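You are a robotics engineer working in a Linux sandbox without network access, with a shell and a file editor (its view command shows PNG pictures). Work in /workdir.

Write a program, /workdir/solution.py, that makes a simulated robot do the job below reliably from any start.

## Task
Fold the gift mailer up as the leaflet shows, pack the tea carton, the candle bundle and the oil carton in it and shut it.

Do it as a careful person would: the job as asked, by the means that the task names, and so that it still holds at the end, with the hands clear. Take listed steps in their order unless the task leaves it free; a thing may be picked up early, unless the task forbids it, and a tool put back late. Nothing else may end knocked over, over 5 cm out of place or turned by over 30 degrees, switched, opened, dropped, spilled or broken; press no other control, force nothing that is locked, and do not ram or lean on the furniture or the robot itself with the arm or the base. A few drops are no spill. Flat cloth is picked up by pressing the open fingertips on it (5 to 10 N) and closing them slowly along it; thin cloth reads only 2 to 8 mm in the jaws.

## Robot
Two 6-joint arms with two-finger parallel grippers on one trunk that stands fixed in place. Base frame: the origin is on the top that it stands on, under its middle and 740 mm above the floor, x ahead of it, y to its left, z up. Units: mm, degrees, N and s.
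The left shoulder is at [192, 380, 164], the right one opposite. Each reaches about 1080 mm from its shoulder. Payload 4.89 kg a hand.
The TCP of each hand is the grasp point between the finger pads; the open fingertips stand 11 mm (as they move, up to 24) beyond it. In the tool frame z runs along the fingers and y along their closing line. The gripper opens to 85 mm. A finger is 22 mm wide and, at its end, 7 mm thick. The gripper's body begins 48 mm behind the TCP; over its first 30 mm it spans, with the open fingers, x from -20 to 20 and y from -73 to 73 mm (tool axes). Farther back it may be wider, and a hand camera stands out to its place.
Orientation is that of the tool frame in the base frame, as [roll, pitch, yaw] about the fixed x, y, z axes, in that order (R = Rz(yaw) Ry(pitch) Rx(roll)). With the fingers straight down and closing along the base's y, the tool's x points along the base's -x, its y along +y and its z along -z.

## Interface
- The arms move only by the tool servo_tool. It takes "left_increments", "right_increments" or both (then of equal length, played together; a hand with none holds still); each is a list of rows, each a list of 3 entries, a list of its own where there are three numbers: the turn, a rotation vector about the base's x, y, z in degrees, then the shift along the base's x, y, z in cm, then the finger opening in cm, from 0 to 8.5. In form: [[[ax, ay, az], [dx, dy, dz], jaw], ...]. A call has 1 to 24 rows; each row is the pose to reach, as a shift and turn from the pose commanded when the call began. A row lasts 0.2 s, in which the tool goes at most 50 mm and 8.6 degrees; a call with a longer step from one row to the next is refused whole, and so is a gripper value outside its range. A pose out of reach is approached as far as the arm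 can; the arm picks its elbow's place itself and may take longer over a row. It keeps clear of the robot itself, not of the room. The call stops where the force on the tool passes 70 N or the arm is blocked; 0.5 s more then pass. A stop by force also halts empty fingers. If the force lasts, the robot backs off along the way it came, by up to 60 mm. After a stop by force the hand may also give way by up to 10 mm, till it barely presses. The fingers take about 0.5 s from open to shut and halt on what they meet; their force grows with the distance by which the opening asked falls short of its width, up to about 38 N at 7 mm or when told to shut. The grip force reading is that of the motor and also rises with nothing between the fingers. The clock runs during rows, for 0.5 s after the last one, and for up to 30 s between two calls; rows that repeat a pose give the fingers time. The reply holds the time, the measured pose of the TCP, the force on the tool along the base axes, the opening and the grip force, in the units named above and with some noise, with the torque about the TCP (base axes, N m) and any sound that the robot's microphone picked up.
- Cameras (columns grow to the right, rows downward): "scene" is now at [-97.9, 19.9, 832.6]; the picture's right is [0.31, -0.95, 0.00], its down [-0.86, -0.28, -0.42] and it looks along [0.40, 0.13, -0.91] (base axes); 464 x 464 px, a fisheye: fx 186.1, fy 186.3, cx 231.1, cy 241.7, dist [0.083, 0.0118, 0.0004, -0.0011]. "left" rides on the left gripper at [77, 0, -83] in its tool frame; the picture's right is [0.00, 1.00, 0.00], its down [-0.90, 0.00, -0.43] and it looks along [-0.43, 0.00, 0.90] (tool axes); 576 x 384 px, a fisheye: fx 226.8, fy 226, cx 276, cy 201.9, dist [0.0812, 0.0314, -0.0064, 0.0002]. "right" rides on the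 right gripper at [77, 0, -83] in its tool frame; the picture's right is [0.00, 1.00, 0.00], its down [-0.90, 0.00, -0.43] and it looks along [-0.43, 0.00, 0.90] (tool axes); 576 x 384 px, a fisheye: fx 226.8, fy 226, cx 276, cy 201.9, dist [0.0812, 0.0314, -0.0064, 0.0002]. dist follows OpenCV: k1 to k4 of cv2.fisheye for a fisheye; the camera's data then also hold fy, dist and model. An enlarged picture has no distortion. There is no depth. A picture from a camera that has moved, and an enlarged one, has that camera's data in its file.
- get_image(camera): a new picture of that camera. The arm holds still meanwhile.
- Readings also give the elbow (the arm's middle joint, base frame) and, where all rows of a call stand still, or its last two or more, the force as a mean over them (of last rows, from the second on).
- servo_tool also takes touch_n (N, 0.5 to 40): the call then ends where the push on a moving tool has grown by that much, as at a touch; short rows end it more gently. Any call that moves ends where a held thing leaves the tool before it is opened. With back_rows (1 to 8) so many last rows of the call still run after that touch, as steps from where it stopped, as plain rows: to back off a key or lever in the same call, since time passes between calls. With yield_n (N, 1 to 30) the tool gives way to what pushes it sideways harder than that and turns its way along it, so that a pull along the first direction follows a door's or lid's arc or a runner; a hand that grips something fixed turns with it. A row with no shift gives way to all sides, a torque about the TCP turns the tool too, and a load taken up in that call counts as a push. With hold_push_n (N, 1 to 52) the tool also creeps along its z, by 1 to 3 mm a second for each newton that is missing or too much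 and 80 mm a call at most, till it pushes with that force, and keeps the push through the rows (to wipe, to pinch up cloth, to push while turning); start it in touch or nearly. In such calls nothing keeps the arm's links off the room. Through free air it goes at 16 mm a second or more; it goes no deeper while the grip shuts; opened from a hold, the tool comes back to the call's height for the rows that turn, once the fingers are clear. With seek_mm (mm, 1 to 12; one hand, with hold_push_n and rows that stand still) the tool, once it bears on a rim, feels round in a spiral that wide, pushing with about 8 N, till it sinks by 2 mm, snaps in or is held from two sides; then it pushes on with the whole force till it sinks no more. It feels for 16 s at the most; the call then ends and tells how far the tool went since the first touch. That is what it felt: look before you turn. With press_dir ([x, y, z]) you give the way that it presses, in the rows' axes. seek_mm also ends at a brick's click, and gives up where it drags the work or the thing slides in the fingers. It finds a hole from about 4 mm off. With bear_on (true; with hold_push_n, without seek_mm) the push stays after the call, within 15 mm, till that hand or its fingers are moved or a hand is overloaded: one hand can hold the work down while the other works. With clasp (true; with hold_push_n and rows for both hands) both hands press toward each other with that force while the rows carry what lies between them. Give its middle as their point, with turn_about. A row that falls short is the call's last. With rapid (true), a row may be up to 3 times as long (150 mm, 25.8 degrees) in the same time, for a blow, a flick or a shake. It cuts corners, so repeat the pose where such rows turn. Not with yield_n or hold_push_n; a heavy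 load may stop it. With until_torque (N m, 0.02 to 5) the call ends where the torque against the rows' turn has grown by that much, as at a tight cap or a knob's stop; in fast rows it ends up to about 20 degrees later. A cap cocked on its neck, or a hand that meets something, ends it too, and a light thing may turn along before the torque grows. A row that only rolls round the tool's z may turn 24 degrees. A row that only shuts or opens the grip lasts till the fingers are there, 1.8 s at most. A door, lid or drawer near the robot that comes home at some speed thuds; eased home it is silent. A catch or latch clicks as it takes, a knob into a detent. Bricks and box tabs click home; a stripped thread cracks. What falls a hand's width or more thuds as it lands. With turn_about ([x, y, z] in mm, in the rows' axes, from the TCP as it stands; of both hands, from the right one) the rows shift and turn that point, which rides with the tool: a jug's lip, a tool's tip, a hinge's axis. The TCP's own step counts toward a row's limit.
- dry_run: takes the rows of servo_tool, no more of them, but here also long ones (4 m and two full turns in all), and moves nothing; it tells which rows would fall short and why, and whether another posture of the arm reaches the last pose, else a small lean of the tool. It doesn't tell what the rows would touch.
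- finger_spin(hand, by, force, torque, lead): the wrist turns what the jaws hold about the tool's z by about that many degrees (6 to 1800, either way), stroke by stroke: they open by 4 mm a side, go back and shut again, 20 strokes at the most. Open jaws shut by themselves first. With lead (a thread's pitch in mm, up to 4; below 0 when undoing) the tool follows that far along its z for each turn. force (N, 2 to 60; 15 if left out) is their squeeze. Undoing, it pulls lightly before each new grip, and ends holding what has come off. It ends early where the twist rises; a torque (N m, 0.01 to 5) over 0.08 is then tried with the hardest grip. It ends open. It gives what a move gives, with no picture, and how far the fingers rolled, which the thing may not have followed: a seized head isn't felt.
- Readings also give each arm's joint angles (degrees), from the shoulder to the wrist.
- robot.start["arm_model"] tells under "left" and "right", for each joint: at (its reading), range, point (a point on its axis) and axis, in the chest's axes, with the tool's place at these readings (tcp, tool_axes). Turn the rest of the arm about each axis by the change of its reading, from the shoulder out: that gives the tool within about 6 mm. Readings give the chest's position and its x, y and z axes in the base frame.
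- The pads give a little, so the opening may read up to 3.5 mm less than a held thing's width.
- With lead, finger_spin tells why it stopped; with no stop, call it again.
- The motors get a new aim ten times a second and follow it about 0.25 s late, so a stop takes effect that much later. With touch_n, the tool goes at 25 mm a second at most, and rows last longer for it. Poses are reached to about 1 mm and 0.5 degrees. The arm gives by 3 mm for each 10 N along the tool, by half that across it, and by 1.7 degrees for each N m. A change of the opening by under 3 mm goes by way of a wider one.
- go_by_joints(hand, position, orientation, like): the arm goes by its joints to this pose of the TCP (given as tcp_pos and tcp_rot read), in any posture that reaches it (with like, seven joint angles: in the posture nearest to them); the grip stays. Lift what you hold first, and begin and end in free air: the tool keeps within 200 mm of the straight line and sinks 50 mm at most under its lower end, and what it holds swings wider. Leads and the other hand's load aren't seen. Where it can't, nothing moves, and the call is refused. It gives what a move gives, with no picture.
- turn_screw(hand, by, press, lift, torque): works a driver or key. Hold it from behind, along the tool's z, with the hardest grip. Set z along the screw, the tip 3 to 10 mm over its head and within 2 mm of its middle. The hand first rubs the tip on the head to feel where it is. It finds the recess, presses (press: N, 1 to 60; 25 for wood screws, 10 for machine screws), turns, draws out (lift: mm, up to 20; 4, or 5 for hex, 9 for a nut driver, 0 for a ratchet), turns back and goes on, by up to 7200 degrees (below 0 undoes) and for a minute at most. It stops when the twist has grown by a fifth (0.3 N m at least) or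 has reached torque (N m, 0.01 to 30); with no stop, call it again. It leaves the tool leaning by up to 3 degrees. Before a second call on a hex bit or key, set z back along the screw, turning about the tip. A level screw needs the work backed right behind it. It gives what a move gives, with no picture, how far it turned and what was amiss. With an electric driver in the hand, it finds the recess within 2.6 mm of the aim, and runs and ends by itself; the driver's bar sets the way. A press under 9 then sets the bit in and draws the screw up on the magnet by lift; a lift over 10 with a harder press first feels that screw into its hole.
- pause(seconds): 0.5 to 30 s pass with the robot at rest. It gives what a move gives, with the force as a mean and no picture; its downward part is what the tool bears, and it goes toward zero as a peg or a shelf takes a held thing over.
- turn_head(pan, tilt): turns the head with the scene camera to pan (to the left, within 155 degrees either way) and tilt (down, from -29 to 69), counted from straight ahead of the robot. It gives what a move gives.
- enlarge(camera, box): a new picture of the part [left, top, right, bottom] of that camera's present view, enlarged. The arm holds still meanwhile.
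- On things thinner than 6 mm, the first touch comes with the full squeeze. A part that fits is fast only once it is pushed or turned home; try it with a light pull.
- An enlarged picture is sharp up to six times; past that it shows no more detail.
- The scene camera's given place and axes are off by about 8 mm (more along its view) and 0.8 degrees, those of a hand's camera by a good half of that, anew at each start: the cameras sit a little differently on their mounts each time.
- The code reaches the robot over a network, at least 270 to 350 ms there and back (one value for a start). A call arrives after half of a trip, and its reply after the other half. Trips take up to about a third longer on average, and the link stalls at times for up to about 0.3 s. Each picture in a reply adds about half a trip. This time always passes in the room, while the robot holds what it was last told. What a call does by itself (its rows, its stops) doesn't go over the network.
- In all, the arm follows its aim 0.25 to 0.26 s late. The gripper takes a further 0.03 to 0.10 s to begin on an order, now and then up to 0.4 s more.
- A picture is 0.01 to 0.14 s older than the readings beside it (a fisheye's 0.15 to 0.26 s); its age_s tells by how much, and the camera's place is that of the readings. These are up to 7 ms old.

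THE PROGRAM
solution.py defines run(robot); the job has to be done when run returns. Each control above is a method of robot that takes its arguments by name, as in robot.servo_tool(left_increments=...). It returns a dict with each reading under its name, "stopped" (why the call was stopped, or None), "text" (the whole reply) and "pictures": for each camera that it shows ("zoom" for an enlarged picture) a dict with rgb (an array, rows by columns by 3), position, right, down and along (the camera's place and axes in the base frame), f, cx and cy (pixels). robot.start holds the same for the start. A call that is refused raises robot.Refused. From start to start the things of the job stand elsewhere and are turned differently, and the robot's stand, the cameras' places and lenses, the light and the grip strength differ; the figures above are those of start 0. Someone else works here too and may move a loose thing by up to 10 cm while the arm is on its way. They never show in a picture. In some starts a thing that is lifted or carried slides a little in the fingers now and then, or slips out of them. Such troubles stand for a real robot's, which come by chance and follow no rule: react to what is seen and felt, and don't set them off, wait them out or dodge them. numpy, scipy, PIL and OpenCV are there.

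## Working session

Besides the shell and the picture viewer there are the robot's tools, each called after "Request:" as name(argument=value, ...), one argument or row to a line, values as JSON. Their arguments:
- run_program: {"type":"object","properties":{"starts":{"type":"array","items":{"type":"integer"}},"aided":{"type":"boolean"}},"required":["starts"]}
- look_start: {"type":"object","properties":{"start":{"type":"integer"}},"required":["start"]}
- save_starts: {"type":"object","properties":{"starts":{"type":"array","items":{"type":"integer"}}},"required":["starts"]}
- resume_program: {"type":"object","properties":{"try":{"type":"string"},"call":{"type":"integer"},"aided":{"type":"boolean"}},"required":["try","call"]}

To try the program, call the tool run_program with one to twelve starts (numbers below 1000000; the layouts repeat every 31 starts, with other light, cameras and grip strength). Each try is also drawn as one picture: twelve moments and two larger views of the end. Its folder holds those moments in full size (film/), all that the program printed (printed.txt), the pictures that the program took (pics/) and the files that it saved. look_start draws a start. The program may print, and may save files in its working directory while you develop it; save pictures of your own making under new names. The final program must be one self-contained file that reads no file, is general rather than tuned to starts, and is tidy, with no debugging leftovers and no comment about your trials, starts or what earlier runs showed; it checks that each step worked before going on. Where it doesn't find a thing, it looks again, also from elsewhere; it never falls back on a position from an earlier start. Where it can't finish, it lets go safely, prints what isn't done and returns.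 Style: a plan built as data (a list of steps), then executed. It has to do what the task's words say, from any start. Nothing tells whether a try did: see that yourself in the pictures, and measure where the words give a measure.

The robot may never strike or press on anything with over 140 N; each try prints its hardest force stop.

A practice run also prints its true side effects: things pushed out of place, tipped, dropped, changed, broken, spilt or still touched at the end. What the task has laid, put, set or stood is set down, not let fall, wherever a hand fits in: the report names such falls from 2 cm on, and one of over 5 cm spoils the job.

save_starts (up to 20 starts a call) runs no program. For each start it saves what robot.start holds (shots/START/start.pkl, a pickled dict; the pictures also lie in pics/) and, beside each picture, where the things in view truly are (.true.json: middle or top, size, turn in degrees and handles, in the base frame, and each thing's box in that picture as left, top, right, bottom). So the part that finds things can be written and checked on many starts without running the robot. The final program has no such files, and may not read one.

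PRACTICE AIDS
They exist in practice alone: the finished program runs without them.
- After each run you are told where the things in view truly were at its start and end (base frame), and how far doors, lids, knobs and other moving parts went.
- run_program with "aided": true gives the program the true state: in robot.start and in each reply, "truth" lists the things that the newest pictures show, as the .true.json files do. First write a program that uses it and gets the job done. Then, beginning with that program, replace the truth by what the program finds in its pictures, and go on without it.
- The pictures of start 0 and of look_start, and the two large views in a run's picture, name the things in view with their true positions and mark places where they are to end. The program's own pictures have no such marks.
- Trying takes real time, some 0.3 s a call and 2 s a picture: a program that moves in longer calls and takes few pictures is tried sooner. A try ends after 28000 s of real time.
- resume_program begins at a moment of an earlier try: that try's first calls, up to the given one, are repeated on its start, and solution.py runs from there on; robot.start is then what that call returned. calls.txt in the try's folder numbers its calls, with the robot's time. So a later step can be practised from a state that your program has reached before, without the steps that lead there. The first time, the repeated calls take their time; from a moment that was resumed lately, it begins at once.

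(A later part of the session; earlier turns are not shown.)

View /tmp/s.png

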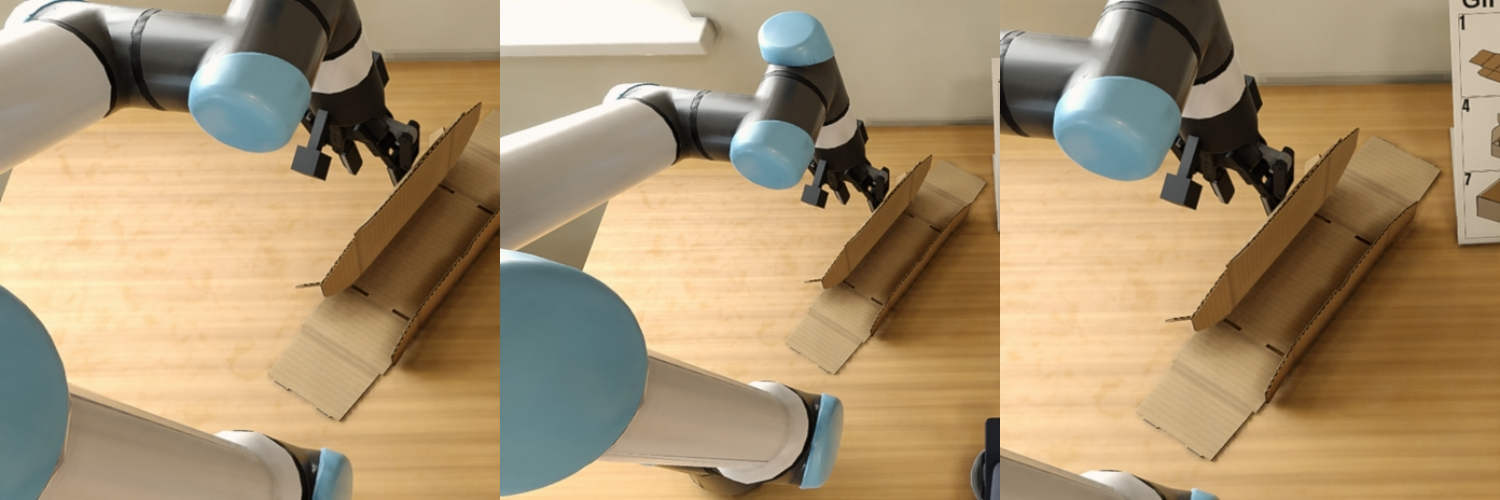

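```bash
cd /workdir; wc -l src/*; cat src/a_base.py src/b_see.py
```

```text
  164 src/a_base.py
  296 src/b_see.py
  227 src/c_arms.py
  140 src/d_job.py
  206 src/e_slide.py
  260 src/f_fold.py
  163 src/g_pack.py
  102 src/h_lid.py
   99 src/i_plan.py
 1657 total
"""Fold the gift mailer as its leaflet shows, pack the three goods and shut the lid.

Units are mm, degrees, N and s. A heading is an angle about the vertical. The mailer's own axes start
in the middle of its floor: u runs along the front wall, v toward the lid, z up.
"""
import math
import re
from collections import namedtuple
from functools import partial

import cv2
import numpy as np
from scipy.optimize import least_squares
from scipy.spatial.transform import Rotation

LEFT, RIGHT, SCENE = 'left', 'right', 'scene'
X, Y, Z = np.eye(3)

# A pose of the point between the fingertips, the gap between them, and the mm per row on the way there.
Key = namedtuple('Key', 'tip R gap step', defaults=(0, 45))


class Trouble(Exception):
    """A step went wrong in a way that a fresh try may mend."""


# ---------------------------------------------------------------- geometry

def vec(*values):
    return np.array(values, float)


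def norm(v, axis=None):
    return np.linalg.norm(v, axis=axis)


def cos(angle):
    return math.cos(math.radians(angle))


def sin(angle):
    return math.sin(math.radians(angle))


def wrap(angle):
    return (angle + 180) % 360 - 180


def ramp(value, start, end):
    """0 at start, 1 at end."""
    return float(np.clip((value - start) / (end - start), 0, 1))


def toward(angle):
    """The level unit vector with this heading."""
    return vec(cos(angle), sin(angle), 0)


def heading(d):
    return math.degrees(math.atan2(d[1], d[0]))


def turn(vector):
    """The rotation matrix of a rotation vector."""
    return Rotation.from_rotvec(vector, degrees=True).as_matrix()


class Frame:
    """A place and heading on the table."""

    def __init__(self, x, y, yaw):
        self.c, self.yaw, self.R = vec(x, y, 0), yaw, turn(Z * yaw)
        self.row = vec(x, y, yaw)

    def __call__(self, *p):
        return self.c + np.asarray(p if len(p) == 3 else p[0], float) @ self.R.T

    def local(self, p):
        return (p - self.c) @ self.R

    def key(self, p, R, gap=0, step=45):
        """A key pose of the fingertips, given in this frame."""
        return Key(self(p), self.R @ R, gap, step)

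    def between(self, other, share):
        return Frame(*(self.row + share * vec(*(other.c - self.c)[:2], wrap(other.yaw - self.yaw))))

    def near(self, other, mm, degrees):
        return norm(other.c - self.c) <= mm and abs(wrap(other.yaw - self.yaw)) <= degrees


# ---------------------------------------------------------------- the mailer's shape

Panel = namedtuple('Panel', 'parent heading hinge outline')
CARD = 3.0
SIDES = {'left': -1, 'right': 1}


def mirrored(half):
    return half + [(-u, v) for u, v in half[::-1]]


def blank_panels():
    """Each panel of the flat blank: its hinge lies that far out along that heading."""
    panels = {
        'floor': Panel(None, 0, 0, mirrored([(98, -61.5), (98, 61.5)])),
        'front': Panel('floor', -90, 61.5, mirrored([(95, -128), (95, -61.5)])),
        'back': Panel('floor', 90, 61.5, mirrored([(95, 61.5), (95, 129.5)])),
        'lid': Panel('back', 90, 129.5, mirrored([(87.5, 129.5), (87.5, 249)])),
        'tuck': Panel('lid', 90, 249, mirrored([(82.5, 249), (82.5, 293), (77, 306), (64, 311)])),
    }
    ear = [(94, 64.5), (152, 64.5), (152, 112), (128, 125), (94, 127)]
    wing = [(87, 132), (97, 133), (116, 145), (137, 170), (146, 186), (146, 222), (87, 242)]

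    def strip(a, b, half):
        return [(a, -half), (b, -half), (b, half), (a, half)]

    for side, s in SIDES.items():
        for name, parent, hinge, outline in (
                ('front ear', 'front', 94, [(u, -v) for u, v in ear[::-1]]),
                ('back ear', 'back', 94, ear),
                ('wing', 'lid', 87, wing),
                ('outer', 'floor', 98.5, strip(98.5, 166.5, 63)),
                ('top', side + ' outer', 166.5, strip(166.5, 173.5, 60)),
                ('inner', side + ' top', 173.5, strip(173.5, 238.3, 56))):
            panels[f'{side} {name}'] = Panel(parent, 90 - 90 * s, hinge, [(u * s, v) for u, v in outline[::s]])
    return panels


PANELS = blank_panels()
NAMES = list(PANELS)
SLOTS = [vec(91.8 * s, v * t, 0) for s in (-1, 1) for t in (-1, 1) for v in (26, 33, 40)]


def panel_places(frame, angles):
    """For each panel the rotation and shift that take it from the flat blank to where it is."""
    places = {'floor': (frame.R, frame.c + Z * CARD / 2)}
    for name in NAMES[1:]:
        panel = PANELS[name]
        R, t = places[panel.parent]
        fold, hinge = turn(toward(panel.heading - 90) * angles[name]), toward(panel.heading) * panel.hinge
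        places[name] = (R @ fold, t + R @ (hinge - fold @ hinge))
    return places


def carried_by(name):
    """This panel and all that hang on it."""
    return [name] + [n for child in NAMES if PANELS[child].parent == name for n in carried_by(child)]


def edge_marks():
    """Points along every edge, crease and slot of the blank: panel number, place, direction."""
    marks = [(0, p, Y) for p in SLOTS]
    for number, panel in enumerate(PANELS.values()):
        corners = np.array([(u, v, 0.) for u, v in panel.outline])
        for a, b in zip(corners, np.roll(corners, -1, 0)):
            count = round(norm(b - a) / 14)
            marks += [(number, a + (b - a) * (i + 0.5) / count, (b - a) / norm(b - a)) for i in range(count)]
    return [np.array(column) for column in zip(*marks)]


MARK_PANEL, MARK_PLACE, MARK_WAY = edge_marks()
MARK_HANGS = np.array([np.isin(MARK_PANEL, [NAMES.index(n) for n in carried_by(name)]) for name in NAMES])


# ---------------------------------------------------------------- pictures

def blur(image, sigma):
    return cv2.GaussianBlur(image, (0, 0), sigma)


def sample(image, pixels):
    """The image's values at these pixels, and 0 outside it."""
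    grid = pixels.reshape(-1, pixels.shape[-2], 2).astype(np.float32)
    values = cv2.remap(image, grid[..., 0], grid[..., 1], cv2.INTER_LINEAR)
    return values.reshape(pixels.shape[:-1] + image.shape[2:])


class View:
    """A picture with its camera; fix is the shift and turn that correct the camera's given place."""

    def __init__(self, picture, fix=np.zeros(6)):
        self.picture, self.rgb = picture, np.asarray(picture['rgb'], np.float32)
        self.correct(fix)

    def correct(self, fix):
        axes = np.array([self.picture[name] for name in ('right', 'down', 'along')], float).T
        self.eye, self.axes = np.array(self.picture['position']) + axes @ fix[:3], axes @ turn(fix[3:])
        return self

    def pixels(self, points):
        camera = self.picture
        x, y, z = np.moveaxis((points - self.eye) @ self.axes, -1, 0)
        if camera.get('model') == 'fisheye':
            radius = np.hypot(x, y) + 1e-9
            angle = np.arctan2(radius, z)
            scale = angle * np.polyval([*camera['dist'][::-1], 1], angle ** 2) / radius
        else:
            scale = 1 / np.maximum(z, 1e-3)
        return np.stack([camera['cx'] + camera['f'] * x * scale,
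                         camera['cy'] + camera.get('fy', camera['f']) * y * scale], -1)

    def from_above(self, xs, ys, z):
        """A grid of points at this height, and the logarithms of the colours seen there."""
        grid = np.stack(np.meshgrid(xs, ys, [z], indexing='ij'), -1)[:, :, 0]
        return grid, np.log(sample(blur(self.rgb, 0.6), self.pixels(grid)) + 8)

    def sort_colours(self, hiding=()):
        """Card is less saturated than wood. What is not brown, or lies behind these points of the arms, tells nothing."""
        logs = np.log(blur(self.rgb, 0.6) + 8)
        self.light, self.tint = logs[..., 1], logs[..., 2] - logs[..., 0]
        wood = np.percentile(self.tint[self.rgb[..., 0] > 40], 25)
        foreign = (self.tint > wood + 0.66) | (logs[..., 1] > logs[..., 0])
        foreign = cv2.morphologyEx(foreign.astype(np.uint8), cv2.MORPH_OPEN, np.ones((4, 4)))
        self.open = 1 - cv2.dilate(foreign, np.ones((5, 5))).astype(np.float32)
        for point in hiding:
            ray = (point - self.eye) @ self.axes
            if ray[2] > 0.3 * norm(ray):
                cv2.circle(self.open, np.rint(self.pixels(point)).astype(int).tolist(),
                           int(58 * self.picture['f'] / norm(ray)), 0, -1)
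        return self


def fingertips_seen(view, tip, R):
    """Where the shut fingertips at tip show in the picture, as a point beside the expected one, or None."""
    ray = (tip - view.eye) / norm(tip - view.eye)
    ahead = R[:, 2] - ray * (ray @ R[:, 2])
    ahead /= norm(ahead)
    across = np.cross(ray, ahead)
    steps = np.arange(-50, 50.1, 0.25)
    grid = tip + steps[:, None, None] * ahead + steps[:, None] * across
    brown = sample(view.rgb[..., 0] - view.rgb[..., 2], view.pixels(grid))
    grey = (brown < 0.45 * np.percentile(brown, 70)).astype(np.uint8)
    count, labels, stats, _ = cv2.connectedComponentsWithStats(cv2.morphologyEx(grey, cv2.MORPH_OPEN, np.ones((9, 9))))
    if count < 2:
        return None
    hand = labels == 1 + stats[1:, cv2.CC_STAT_AREA].argmax()
    end = steps[hand.sum(1) > 20][-1:]
    if not len(end) or abs(end[0]) > 38:
        return None
    rows = hand[(steps > end - 18) & (steps < end - 8)]
    low, high = steps[rows.argmax(1)], steps[::-1][rows[:, ::-1].argmax(1)]
    if not 11 < np.mean(high - low) < 36:
        return None
    corner = norm(vec(9, 6) * (ahead @ R[:, :2]))
    return tip + ahead * (end[0] - corner) + across * np.mean(low + high) / 2


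def camera_fix(sightings):
    """The correction of a camera that best explains where it saw known points: (view, point, pixel)."""
    def misfit(fix):
        errors = [(view.correct(fix).pixels(point) - pixel) * norm(point - view.eye) / view.picture['f']
                  for view, point, pixel in sightings]
        return np.concatenate(errors + [fix / (6, 6, 9, 0.6, 0.6, 0.6) * 0.5])

    result = least_squares(misfit, least_squares(misfit, np.zeros(6), loss='soft_l1').x, loss='cauchy', f_scale=1.5)
    return result.x, norm(result.fun[:-6].reshape(-1, 2), 1)


class Shape:
    """The mailer in one pose, as one view should show it."""

    def __init__(self, view, frame, angles):
        self.frame, self.angles = frame, angles
        self.places = panel_places(frame, angles)
        R, t = (np.array(column)[MARK_PANEL] for column in zip(*self.places.values()))
        points = np.einsum('nij,nj->ni', R, MARK_PLACE) + t
        self.points = points + R[..., 2] * np.sign(np.sum((view.eye - points) * R[..., 2], 1))[:, None] * CARD / 2
        self.ways = np.einsum('nij,nj->ni', R, MARK_WAY)
        self.pixels = view.pixels(self.points)
        along = view.pixels(self.points + self.ways) - self.pixels
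        self.scale = norm(along, 1) + 1e-9
        self.along = along / self.scale[:, None]
        self.across = self.along[:, ::-1] * (1, -1)
        beside = np.cross(self.points - view.eye, self.ways)
        beside /= norm(beside, 1)[:, None] + 1e-9
        self.beside = beside * np.sign(np.sum((view.pixels(self.points + beside) - self.pixels) * self.across, 1))[:, None]
        here, before, after = np.split(self.depths(view.eye, np.vstack(
            [self.points, self.points - 4 * self.beside, self.points + 4 * self.beside])), 3)
        self.shown = (here > 0.994) & (self.scale > 0.3 * self.scale.max())
        self.rim = np.isfinite(after) * 1. - np.isfinite(before)

    def depths(self, eye, points):
        """How far along the way from the eye to each point the first panel is met, as a share of that way."""
        nearest = np.full(len(points), np.inf)
        for name, (R, t) in self.places.items():
            start, rays = (eye - t) @ R, (points - eye) @ R
            share = -start[2] / np.where(abs(rays[:, 2]) < 1e-6, 1e-6, rays[:, 2])
            corners = np.array(PANELS[name].outline)
            sides = np.roll(corners, -1, 0) - corners
            to = start[:2] + rays[:, None, :2] * share[:, None, None] - corners
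            inside = (sides[:, 0] * to[..., 1] - sides[:, 1] * to[..., 0] > -norm(sides, 1)).all(1)
            nearest = np.where(inside, np.minimum(nearest, share), nearest)
        return nearest

    def evidence(self, view, offsets):
        """For each mark and each offset across it (in pixels): how much the picture shows that edge there,
        how much it shows any edge, both from 0 to 1, and whether nothing hides the spot."""
        spread = np.linspace(-5, 5, 5)[:, None] * self.scale[:, None, None, None] * self.along[:, None, None]
        grid = self.pixels[:, None, None] + offsets[:, None, None] * self.across[:, None, None] + spread
        grid = grid.reshape(len(grid), -1, 2)

        def profile(image, shift=0.):
            return sample(image, grid + shift * self.across[:, None]).reshape(len(grid), -1, 5).mean(-1)

        def strength(value, half):
            return value ** 2 / (value ** 2 + half ** 2)

        before, after = profile(view.light, -2), profile(view.light, 2)
        line = np.maximum(0, (before + after) / 2 - profile(view.light))
        edge = strength(np.hypot(0.5 * (after - before), 1.5 * line), 0.06)
        rim = strength(np.maximum(0, (profile(view.tint, 1.2) - profile(view.tint, -1.2)) * self.rim[:, None]), 0.13)
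        known = (profile(view.open) > 0.99) * self.shown[:, None]
        return np.where(self.rim[:, None] != 0, 0.75 * rim + 0.25 * edge, edge), edge, known

    def merit(self, view):
        """For each mark how much it speaks for this pose (above 0) or against it."""
        seen, edge, known = self.evidence(view, vec(-1, 0, 1))
        return (np.maximum(seen, 0.7 * edge).max(1) - 0.33) * known.all(1) * np.where(self.rim != 0, 1, 0.6)

    def trust(self, view):
        """The share of the edges that the picture shows where they should be."""
        merit = self.merit(view)
        return np.sum(merit > 0) / (np.count_nonzero(merit) + 3)

    def motions(self):
        """How each mark moves with x, y, yaw and each hinge angle."""
        columns = [np.tile(axis, (len(self.points), 1)) for axis in (X, Y)]
        columns.append(np.cross(Z, self.points - self.frame.c) * math.radians(1))
        for name, hangs in zip(NAMES[1:], MARK_HANGS[1:]):
            (R, t), panel = self.places[name], PANELS[name]
            arms = self.points - t - R @ toward(panel.heading) * panel.hinge
            columns.append(np.cross(R @ toward(panel.heading - 90), arms) * hangs[:, None] * math.radians(1))
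        return np.stack(columns, -1)


def fit_shape(view, frame, angles, first_blurs):
    """Draw the mailer's edges onto those in the picture; creased hinges may give a little."""
    start = np.r_[frame.row, [angles[name] for name in NAMES[1:]]]
    stiffness = 1 / np.r_[15, 15, 8, np.where(start[3:], 4, 0.7)] ** 2
    state = start.copy()
    for blur_px in (*first_blurs, 1.4, 1, 1, 0):
        shape = Shape(view, Frame(*state[:3]), dict(zip(NAMES[1:], state[3:])))
        if not blur_px:
            return shape
        offsets = np.linspace(-3.2, 3.2, 25) * blur_px
        seen, _, known = shape.evidence(view, offsets)
        per_mm = np.sum((view.pixels(shape.points + shape.beside) - shape.pixels) * shape.across, 1)
        slopes = np.einsum('ni,nij->nj', shape.beside, shape.motions()) * per_mm[:, None]
        change = np.zeros(len(state))
        for _ in range(4):
            odds = seen ** 3 * known * np.exp(-0.5 * ((offsets - (slopes @ change)[:, None]) / blur_px) ** 2)
            total = odds.sum(1) + 1e-9
            weights = total / (total + 1 / blur_px) * np.where(shape.rim != 0, 1, 0.4) / (1 + blur_px ** 2)
            normal = slopes.T @ (slopes * weights[:, None]) + np.diag(stiffness)
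            change = np.linalg.solve(normal, slopes.T @ (weights * (odds @ offsets) / total) + stiffness * (start - state))
        state += change


def search_shape(view, frame, angles, xs, ys, yaws, count=4):
    """The few places among these where the mailer's outline fits best."""
    step = xs[1] - xs[0]
    shape = Shape(view, frame, angles)
    slope = np.dstack([cv2.Sobel(view.tint, cv2.CV_32F, *order) / 8 for order in ((1, 0), (0, 1))])
    slope *= (view.open / (norm(slope, 2) + 0.05))[..., None]
    slope = blur(slope, max(0.7, 0.6 * step * np.median(shape.scale)))
    shifts = np.stack(np.meshgrid(xs, ys, [0.], indexing='ij'), -1).reshape(-1, 1, 3)
    found = []
    for yaw in yaws:
        shape = Shape(view, Frame(*frame.c[:2], yaw), angles)
        use = np.flatnonzero(shape.shown * shape.rim)
        use = use[::1 + len(use) // 100]
        pixels = view.pixels(shape.points[use] - frame.c + shifts)
        inward = view.pixels((shape.points + shape.beside * shape.rim[:, None])[use] - frame.c + shifts) - pixels
        scores = (np.sum(sample(slope, pixels) * inward, -1) / (norm(inward, -1) + 1e-9)).mean(1)
        found += [(scores[i], Frame(*shifts[i, 0, :2], yaw)) for i in np.argsort(-scores)[:count]]
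    best = []
    for _, place in sorted(found, key=lambda item: -item[0]):
        if len(best) < count and not any(place.near(other, 25, 12) for other in best):
            best.append(place)
    return best


class Clutter:
    """Where the blank may not go: the leaflet, the walls, and round the given points of the goods."""
    CELLS = np.arange(-900, 901, 5.)

    def __init__(self, view, goods):
        grid, logs = view.from_above(self.CELLS, self.CELLS, 0)
        x, y = grid[..., 0], grid[..., 1]
        tones = logs - logs[..., :1] * (0, 1, 1)
        light, greener, bluer = np.moveaxis(tones - np.percentile(tones[(abs(x - 220) < 100) & (abs(y) < 350)], 20, 0), -1, 0)
        pale = np.maximum(0, greener).astype(np.float32) * (light > -0.7)
        paper = (cv2.morphologyEx(pale, cv2.MORPH_TOPHAT, np.ones((25, 25))) > 0.078) & (bluer > 0.24)
        off_robot = ((x > 370) | (x < -60) & (abs(y) > 60)) & (abs(y) < 440)
        blocked = (paper & off_robot).astype(np.uint8)
        for operation, size in ((cv2.MORPH_OPEN, 2), (cv2.MORPH_CLOSE, 25), (cv2.MORPH_OPEN, 9)):
            blocked = cv2.morphologyEx(blocked, operation, np.ones((size, size)))
        for outline in cv2.findContours(blocked, cv2.RETR_EXTERNAL, cv2.CHAIN_APPROX_SIMPLE)[0]:
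            cv2.fillConvexPoly(blocked, cv2.convexHull(outline), 1)
        if len(goods):
            board = cv2.convexHull(np.rint(goods[:, 1::-1] / 5 + 180).astype(np.int32))
            cv2.polylines(cv2.fillConvexPoly(blocked, board, 1), [board], True, 1, 10)
        self.room = 5 * (cv2.distanceTransform(1 - blocked, cv2.DIST_L2, 5)
                         - cv2.distanceTransform(blocked, cv2.DIST_L2, 5))

    def clearance(self, points):
        """The least distance to it of each row of points x + iy."""
        i, j = (np.clip(np.rint(part / 5).astype(int) + 180, 0, 360) for part in (points.real, points.imag))
        return self.room[i, j].min(-1)


def green(red, green, blue):
    return green - np.maximum(red, blue) > 0.14


def purple(red, green, blue):
    return (blue - green > 0.2) & (red - green > 0.07)


def yellow(red, green, blue):
    brown = red - blue > 0.3
    return (2 * green - red - blue > np.median((2 * green - red - blue)[brown]) + 0.36) & (red > green)


def with_glare(patch, logs):
    """A patch of colour together with the pale print and glare that adjoin it."""
    near, tint = cv2.dilate(patch, np.ones((25, 25))) > 0, logs[..., 2] - logs[..., 0]
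    ring = near & (patch == 0)
    pale = near & (tint > np.median(tint[ring]) + 0.3) & (logs[..., 0] > np.median(logs[ring, 0]) - 0.15)
    labels = cv2.connectedComponents(cv2.morphologyEx(patch | pale, cv2.MORPH_OPEN, np.ones((3, 3))))[1]
    return np.isin(labels, labels[(patch > 0) & (labels > 0)])


def find_item(view, item, middle, half, ground):
    """Where an item lies on the ground within half of middle, and by how many mm its outline is off; or None."""
    level = ground + item.size[2] / 2
    span = np.arange(-half, half, 1.25)
    grid, logs = view.from_above(middle[0] + span, middle[1] + span, level)
    mask = cv2.morphologyEx(item.colour(*np.moveaxis(logs, -1, 0)).astype(np.uint8), cv2.MORPH_OPEN, np.ones((4, 4)))
    count, labels = cv2.connectedComponents(cv2.dilate(mask, np.ones((item.bridge, item.bridge))))
    ways = np.array([toward(angle)[:2] for angle in range(0, 360, 10)])
    signs = np.array([(a, b, c) for a in (-1, 1) for b in (-1, 1) for c in (-1, 1)])
    found = []
    for label in range(1, count):
        patch = mask * (labels == label)
        if not 0.15 < patch.sum() * 1.25 ** 2 / (item.size[0] * item.size[1]) < 2.5:
            continue
        points = grid[with_glare(patch, logs)][:, :2]
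        centre, sides, angle = cv2.minAreaRect(points.astype(np.float32))
        extents = (points @ ways.T).max(0)

        def misfit(state):
            corners = Frame(*state[:3])(signs * item.size * (0.5, 0.5, item.edges) + Z * level) - view.eye
            seen = view.eye + corners * (level - view.eye[2]) / corners[:, 2:]
            return np.r_[(seen[:, :2] @ ways.T).max(0) + state[3] - extents, state[3]]

        result = least_squares(misfit, [*centre, angle + 90 * (sides[0] < sides[1]), 0], loss='soft_l1')
        found.append((Frame(*result.x[:3]), math.sqrt(np.mean(result.fun ** 2))))
    return min(found, key=lambda item: item[1], default=None)
```

```bash
cd /workdir; cat src/c_arms.py src/d_job.py
```

```text
# ---------------------------------------------------------------- the arms

WRIST = 266


def aim(camera, lean=0, to=0):
    """The tool pointing down with its camera at one heading, then leaned with its wrist toward another."""
    x = toward(camera)
    return turn(toward(to + 90) * lean) @ np.column_stack([x, np.cross(-Z, x), -Z])


def tip_length(gap):
    """How far the fingertips stand beyond the TCP."""
    return float(np.interp(gap, [0, 10, 20, 30, 45, 60, 72, 85], [23.9, 24.1, 24, 23.4, 21.7, 19, 15.7, 11]))


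def behind(point, way, R):
    """The middle of the shut fingertips when their corner that leads along way is at point."""
    return point - sum(np.sign(axis @ way) * half * axis
                       for axis, half in ((R[:, 0], 11), (R[:, 1], 7)) if abs(axis @ way) > 0.02)


def droop(R, gap=0):
    """How far the lowest corner of leaning fingertips hangs below their middle."""
    x, y, z = abs(R[2])
    return 11 * x + (3.5 + gap / 2) * y + 3.5 * (math.hypot(y, z) - z)


class Rig:
    """The robot and its newest readings."""

    def __init__(self, robot):
        self.robot, self.reading, self.clicks = robot, robot.start, 0
        self.hands = {LEFT: Hand(self, LEFT, 1), RIGHT: Hand(self, RIGHT, -1)}

    def call(self, control, **arguments):
        try:
            reply = getattr(self.robot, control)(**arguments)
        except self.robot.Refused as refusal:
            raise Trouble(f'{control} was refused: {refusal}') from refusal
        if 'left_tcp_pos' in reply:
            self.reading = reply
        self.clicks += str(reply.get('heard')).count('click')
        return reply

    def pause(self, seconds):
        self.call('pause', seconds=seconds)

    def play(self, paths, **options):
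        """Send hands along their rows. After a stop, tell why and how many rows were done."""
        count = max(map(len, paths.values()))
        for first in range(0, count, 24):
            numbers = range(first, min(count, first + 24))
            rows = {hand: [path[min(i, len(path) - 1)] for i in numbers] for hand, path in paths.items()}
            why = self.call('servo_tool', **options, **{
                hand.name + '_increments': [hand.increment(*row) for row in rows[hand]] for hand in rows})['stopped']
            for hand in rows:
                hand.tcp, hand.R, hand.gap = rows[hand][-1]
                if why or any(name.startswith(hand.name + ' hand out of reach') for name in self.reading):
                    hand.believe()
                elif 'hold_push_n' in options:
                    hand.tcp = hand.measured()[0]
                elif numbers.stop == count and norm(hand.force) < 1.2:
                    hand.believe(0.5)
            if why and ('passed its limit' in why or 'blocked' in why):
                raise Trouble(why.split(';')[0])
            if why:
                row = re.search(r'row (\d+)', why)
                return why, first + (int(row.group(1)) - 1 if row else len(numbers) - 1)
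        return None, count

    def travel(self, goals, height):
        """Move hands together through free air."""
        paths = {hand: hand.rows(hand.route(goal, height)) for hand, goal in goals.items()}
        if paths:
            self.play(paths)


class Hand:
    """One arm, steered by key poses of its fingertips; tcp, R and gap are what it was last told."""

    def __init__(self, rig, name, side):
        self.rig, self.name, self.side = rig, name, side
        self.base = vec(60, 420 * side, 0)
        self.park = Key(vec(350, 790 * side, 300), aim(180))
        self.tcp, self.R = self.measured()
        self.gap = self.opening

    @property
    def other(self):
        return self.rig.hands[RIGHT if self.name == LEFT else LEFT]

    @property
    def force(self):
        return np.array(self.rig.reading[self.name + '_wrist_force'])

    @property
    def opening(self):
        return float(np.clip(self.rig.reading[self.name + '_finger_gap'], 0, 85))

    @property
    def tip(self):
        tcp, R = self.measured()
        return tcp + R[:, 2] * tip_length(self.opening)

    @property
    def here(self):
        return Key(self.tcp + self.R[:, 2] * tip_length(self.gap), self.R, self.gap)

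    def measured(self):
        tcp, angles = (self.rig.reading[self.name + part] for part in ('_tcp_pos', '_tcp_rot'))
        return np.array(tcp, float), Rotation.from_euler('xyz', angles, degrees=True).as_matrix()

    def believe(self, share=1):
        """Take the measured pose for the commanded one, wholly or in part."""
        tcp, R = self.measured()
        share = 1 if norm(tcp - self.tcp) > 5 else share
        self.tcp = self.tcp + (tcp - self.tcp) * share
        self.R = turn(Rotation.from_matrix(R @ self.R.T).as_rotvec(degrees=True) * share) @ self.R

    def increment(self, tcp, R, gap):
        rotation = Rotation.from_matrix(R @ self.R.T).as_rotvec(degrees=True)
        return [rotation.round(3).tolist(), ((tcp - self.tcp) / 10).round(3).tolist(), round(float(gap) / 10, 3)]

    def posture(self, key):
        """The tilt of the tool and the heading of its camera, counted so as not to cross the wrist's end stop."""
        axis = np.cross(-Z, key.R[:, 2])
        tilt = axis / max(norm(axis), 1e-9) * math.degrees(math.atan2(norm(axis), -key.R[2, 2]))
        stop = self.end_stop(key.tip - key.R[:, 2] * WRIST)
        return np.r_[tilt, stop + (heading(turn(-tilt) @ key.R[:, 0]) - stop) % 360]

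    def end_stop(self, wrist):
        out = (wrist - self.base)[:2]
        return heading(out) + self.side * math.degrees(math.asin(min(1, 134 / norm(out))))

    def links(self):
        """Points along the upper arm and the forearm."""
        tcp, R = self.measured()
        wrist, elbow = tcp - R[:, 2] * (WRIST - 24), np.array(self.rig.reading[self.name + '_elbow'])
        along = self.end_stop(wrist)
        aside = toward(along - 90 * self.side) * 130
        return np.vstack([np.linspace(self.base + Z * 164, elbow, 16) + aside,
                          np.linspace(elbow, wrist - aside - toward(along) * 100, 16)])

    def ease(self, key):
        """How many degrees the wrist is from its end stop in this pose."""
        return 180 - abs(self.posture(key)[3] - self.end_stop(key.tip - key.R[:, 2] * WRIST) - 180)

    def rows(self, keys, degrees=8):
        """The rows (TCP, orientation, gap) that lead through these keys."""
        rows, last = [], self.here
        for key in keys:
            start = self.posture(last)
            change = self.posture(key) - start
            shift = key.tip - last.tip
            count = math.ceil(max(
                0.5, norm(shift - (key.R - last.R)[:, 2] * 24) / 46, norm(shift) / key.step - 1e-6,
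                norm(change) / degrees + abs(change[3]) * norm(change[:3]) / 2000, abs(key.gap - last.gap) / 30))
            for share in np.arange(1, count + 1) / count:
                posture, gap = start + change * share, last.gap + (key.gap - last.gap) * share
                R = turn(posture[:3]) @ aim(posture[3])
                rows.append((last.tip + shift * share - R[:, 2] * tip_length(gap), R, gap))
            last = key
        return rows

    def route(self, goal, height, radius=350):
        """Keys that lead to the goal round the arm's own base, at this height or more."""
        start = self.here
        keys = [start._replace(tip=vec(*start.tip[:2], min(110, height)))] if start.tip[2] < min(110, height) else []
        first, last = (key.tip - key.R[:, 2] * WRIST - self.base for key in (start, goal))
        for share in np.linspace(0, 1, int(norm((goal.tip - start.tip)[:2]) / 100) + 2):
            posture = self.posture(start) * (1 - share) + self.posture(goal) * share
            R = turn(posture[:3]) @ aim(posture[3])
            out = toward(heading(first) * (1 - share) + heading(last) * share)
            tip = self.base + out * max(radius, norm((first + (last - first) * share)[:2])) + R[:, 2] * WRIST
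            tip[2] = max(height, start.tip[2] + (goal.tip[2] - start.tip[2]) * share)
            keys.append(Key(tip, R, goal.gap if share else start.gap, goal.step))
        return keys + [goal]

    def go(self, *keys, degrees=8, holding=False, **options):
        """Move through these keys, and tell whether a touch ended it."""
        rows = self.rows(keys, degrees)
        for _ in range(6):
            why, done = self.rig.play({self: rows}, **options)
            if not why or 'left the tool' not in why:
                return bool(why)
            if holding:
                break
            tcp, R, gap = rows[done]
            self.gap = self.opening
            rows = self.rows([Key(tcp + R[:, 2] * tip_length(gap), R, gap)]) + rows[done + 1:]
        raise Trouble(f'the {self.name} hand lost its hold')

    def travel(self, goal, height=200):
        self.go(*self.route(goal, height))
        if norm(self.tip - goal.tip) > 12:
            raise Trouble(f'the {self.name} hand does not get there')

    def lower(self, *keys):
        """Come down through what should be free air."""
        if self.go(*keys, touch_n=6) or norm(self.tip - keys[-1].tip) > 6:
            raise Trouble(f'something is in the way of the {self.name} hand')
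        self.believe()

    def shift(self, by, rows=1, **options):
        here = self.here
        return self.go(*[here._replace(tip=here.tip + by * (i + 1) / rows) for i in range(rows)], **options)

    def press(self, force, rows, by=0 * Z, **options):
        """Press straight down."""
        self.shift(by, rows, hold_push_n=force, press_dir=[0, 0, -1], **options)

    def lift_off(self, height=120):
        here = self.here
        self.go(here._replace(tip=here.tip + Z * 20, step=10), here._replace(tip=here.tip + Z * height))

    def back_out(self):
        """Let go and draw the fingers out along their own line."""
        here = self.here
        if self.opening > 1.5 and self.opening > self.gap:
            here = Key(self.tip, here.R, min(85, self.opening + 10))
            self.go(here, here, here)
        if here.tip[2] < 150:
            clear = here.tip + Z * 4 - here.R[:, 2] * 40
            self.go(here._replace(tip=here.tip + Z * 4), here._replace(tip=clear, step=10),
                    here._replace(tip=vec(*clear[:2], 190), step=25))

# ---------------------------------------------------------------- what the robot knows

# Poses in which the left fingertips stand out against the table; the right hand mirrors them.
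SHOWN_FINGERS = [((330, 110, 35), 45, 90), ((200, 140, 35), 35, 15), ((330, 330, 35), 35, 0), ((300, 130, 200), 45, 90)]


class Job:
    """The robot, the mailer as last seen, and which hand holds it down."""

    def __init__(self, robot):
        self.rig = Rig(robot)
        self.hands = self.rig.hands
        self.fixes = {camera: np.zeros(6) for camera in (SCENE, LEFT, RIGHT)}
        self.wide, self.clutter, self.site = None, None, None
        self.box, self.angles, self.holder = None, dict.fromkeys(NAMES[1:], 0), None
        self.last_seen, self.locked = {}, set()

    def park(self, *hands, height=300):
        self.rig.travel({hand: hand.park for hand in hands or self.hands.values()
                         if norm(hand.here.tip - hand.park.tip) > 30}, height)

    def release(self):
        """Lift the hand that holds the mailer down."""
        if self.holder:
            hand, self.holder = self.holder[0], None
            hand.lift_off()
            self.park(hand, height=220)

    def withdraw(self):
        """Both hands let go, the one that holds the mailer down last."""
        holder, self.holder = self.holder, None
        for hand in sorted(self.hands.values(), key=lambda hand: bool(holder) and hand is holder[0]):
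            for move in (hand.back_out, partial(self.park, hand)):
                try:
                    move()
                except Trouble as trouble:
                    print(f'While withdrawing: {trouble}')

    def view(self, camera):
        return View(self.rig.call('get_image', camera=camera)['pictures'][camera], self.fixes[camera])

    def arms(self):
        return np.vstack([hand.links() for hand in self.hands.values()])

    def look_round(self, pan=0):
        self.rig.call('turn_head', pan=pan, tilt=65)
        self.wide = self.view(SCENE).sort_colours(self.arms())

    def close_view(self, points, margin):
        """An enlarged picture of these points, with a margin in pixels."""
        pixels = self.wide.pixels(np.array(points))
        half = np.ptp(pixels, axis=0).max() / 2 + margin
        middle = np.clip((pixels.min(0) + pixels.max(0)) / 2, half, len(self.wide.rgb) - half)
        box = np.rint(np.r_[middle - half, middle + half]).astype(int).tolist()
        return View(self.rig.call('enlarge', camera=SCENE, box=box)['pictures']['zoom'], self.fixes[SCENE])

    def mailer_view(self, frame, states, margin):
        points = [Shape(self.wide, frame, {**self.angles, **state}).points for state in states]
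        return self.close_view(np.vstack(points), margin).sort_colours(self.arms())

    def best_fit(self, view, frames, states):
        """The best fit from any of these places and states, and the state that is nearest to it."""
        shape = max((fit_shape(view, frame, {**self.angles, **state}, blurs)
                     for frame in frames for state in states for blurs in ((5, 4, 3, 2), (2,))),
                    key=lambda shape: shape.merit(view).sum())
        return shape, min(states, key=lambda state: sum((shape.angles[name] - state[name]) ** 2 for name in state))

    def look(self, states=({},)):
        """Find the mailer again near where it was, and tell which of these states its hinges are in."""
        if self.box is None:
            return self.search(states)
        view = self.mailer_view(self.box, states, 8)
        shape, state = self.best_fit(view, [self.box], states)
        if shape.trust(view) < 0.86 or not shape.frame.near(self.box, 12, 5):
            view, (x, y, yaw), span = self.mailer_view(self.box, states, 28), self.box.row, np.arange(-125, 126, 5.)
            frames = [place for guess in (state, states[-1]) for place in search_shape(
                view, self.box, {**self.angles, **guess}, x + span, y + span, yaw + np.arange(-42, 43, 3), 2)]
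            frame = self.best_fit(view, [shape.frame] + frames, [state, states[-1]])[0].frame
            view = self.mailer_view(frame, states, 8)
            shape, state = self.best_fit(view, [frame], states)
            if shape.trust(view) < 0.7:
                self.box = None
                raise Trouble('the mailer is not where it was')
        self.box = shape.frame
        self.angles.update(state)
        return state

    def search(self, states):
        """Look for the mailer all over the table, with the head turned several ways if need be."""
        self.withdraw()
        for pan in (0, 30, -30):
            self.look_round(pan)
            frames = [place for state in (states[0], states[-1])[:len(states)] for place in search_shape(
                self.wide, Frame(200, 0, 0), {**self.angles, **state},
                np.arange(-60, 520, 10.), np.arange(-560, 561, 10.), np.arange(-180, 180, 4), 3)]
            for frame in frames:
                view = self.mailer_view(frame, states, 8)
                shape, _ = self.best_fit(view, [frame], states)
                if shape.trust(view) > 0.8:
                    self.box = shape.frame
                    if pan:
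                        self.look_round()
                    return self.look(states)
        raise Trouble('the mailer is nowhere to be seen')

    def hover(self, hand, key, height=200):
        """Bring a hand to a key pose over the mailer, and make sure that the mailer has stayed."""
        before = self.box
        hand.travel(before.key(*key), height)
        self.look()
        if not self.box.near(before, 12, 6):
            raise Trouble('the mailer has moved')
        return self.box


def calibrate(job):
    """Correct the given places of all three cameras by where they see the fingertips."""
    job.park(height=380)
    job.look_round()
    sightings = {camera: [] for camera in job.fixes}
    for (x, y, z), lean, to in SHOWN_FINGERS:
        job.rig.travel({hand: Key(vec(x, y * hand.side, z), aim(180, lean, to * hand.side))
                        for hand in job.hands.values()}, 150)
        job.rig.pause(0.5)
        for hand in job.hands.values():
            views = {SCENE: job.close_view([hand.tip], 30)}
            if len(sightings[hand.name]) < 2:
                views[hand.name] = job.view(hand.name)
            for camera, view in views.items():
                seen = fingertips_seen(view, hand.tip, hand.measured()[1])
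                if seen is not None and (camera == SCENE or norm(seen - hand.tip) < 13):
                    sightings[camera].append((view, hand.tip, view.pixels(seen)))
    job.park()
    for camera, seen in sightings.items():
        fix, errors = camera_fix(seen)
        if camera == SCENE and np.sum(errors < 2.5) < 5:
            raise Trouble('the fingertips are not seen well')
        job.fixes[camera] = fix
    job.look_round()
```

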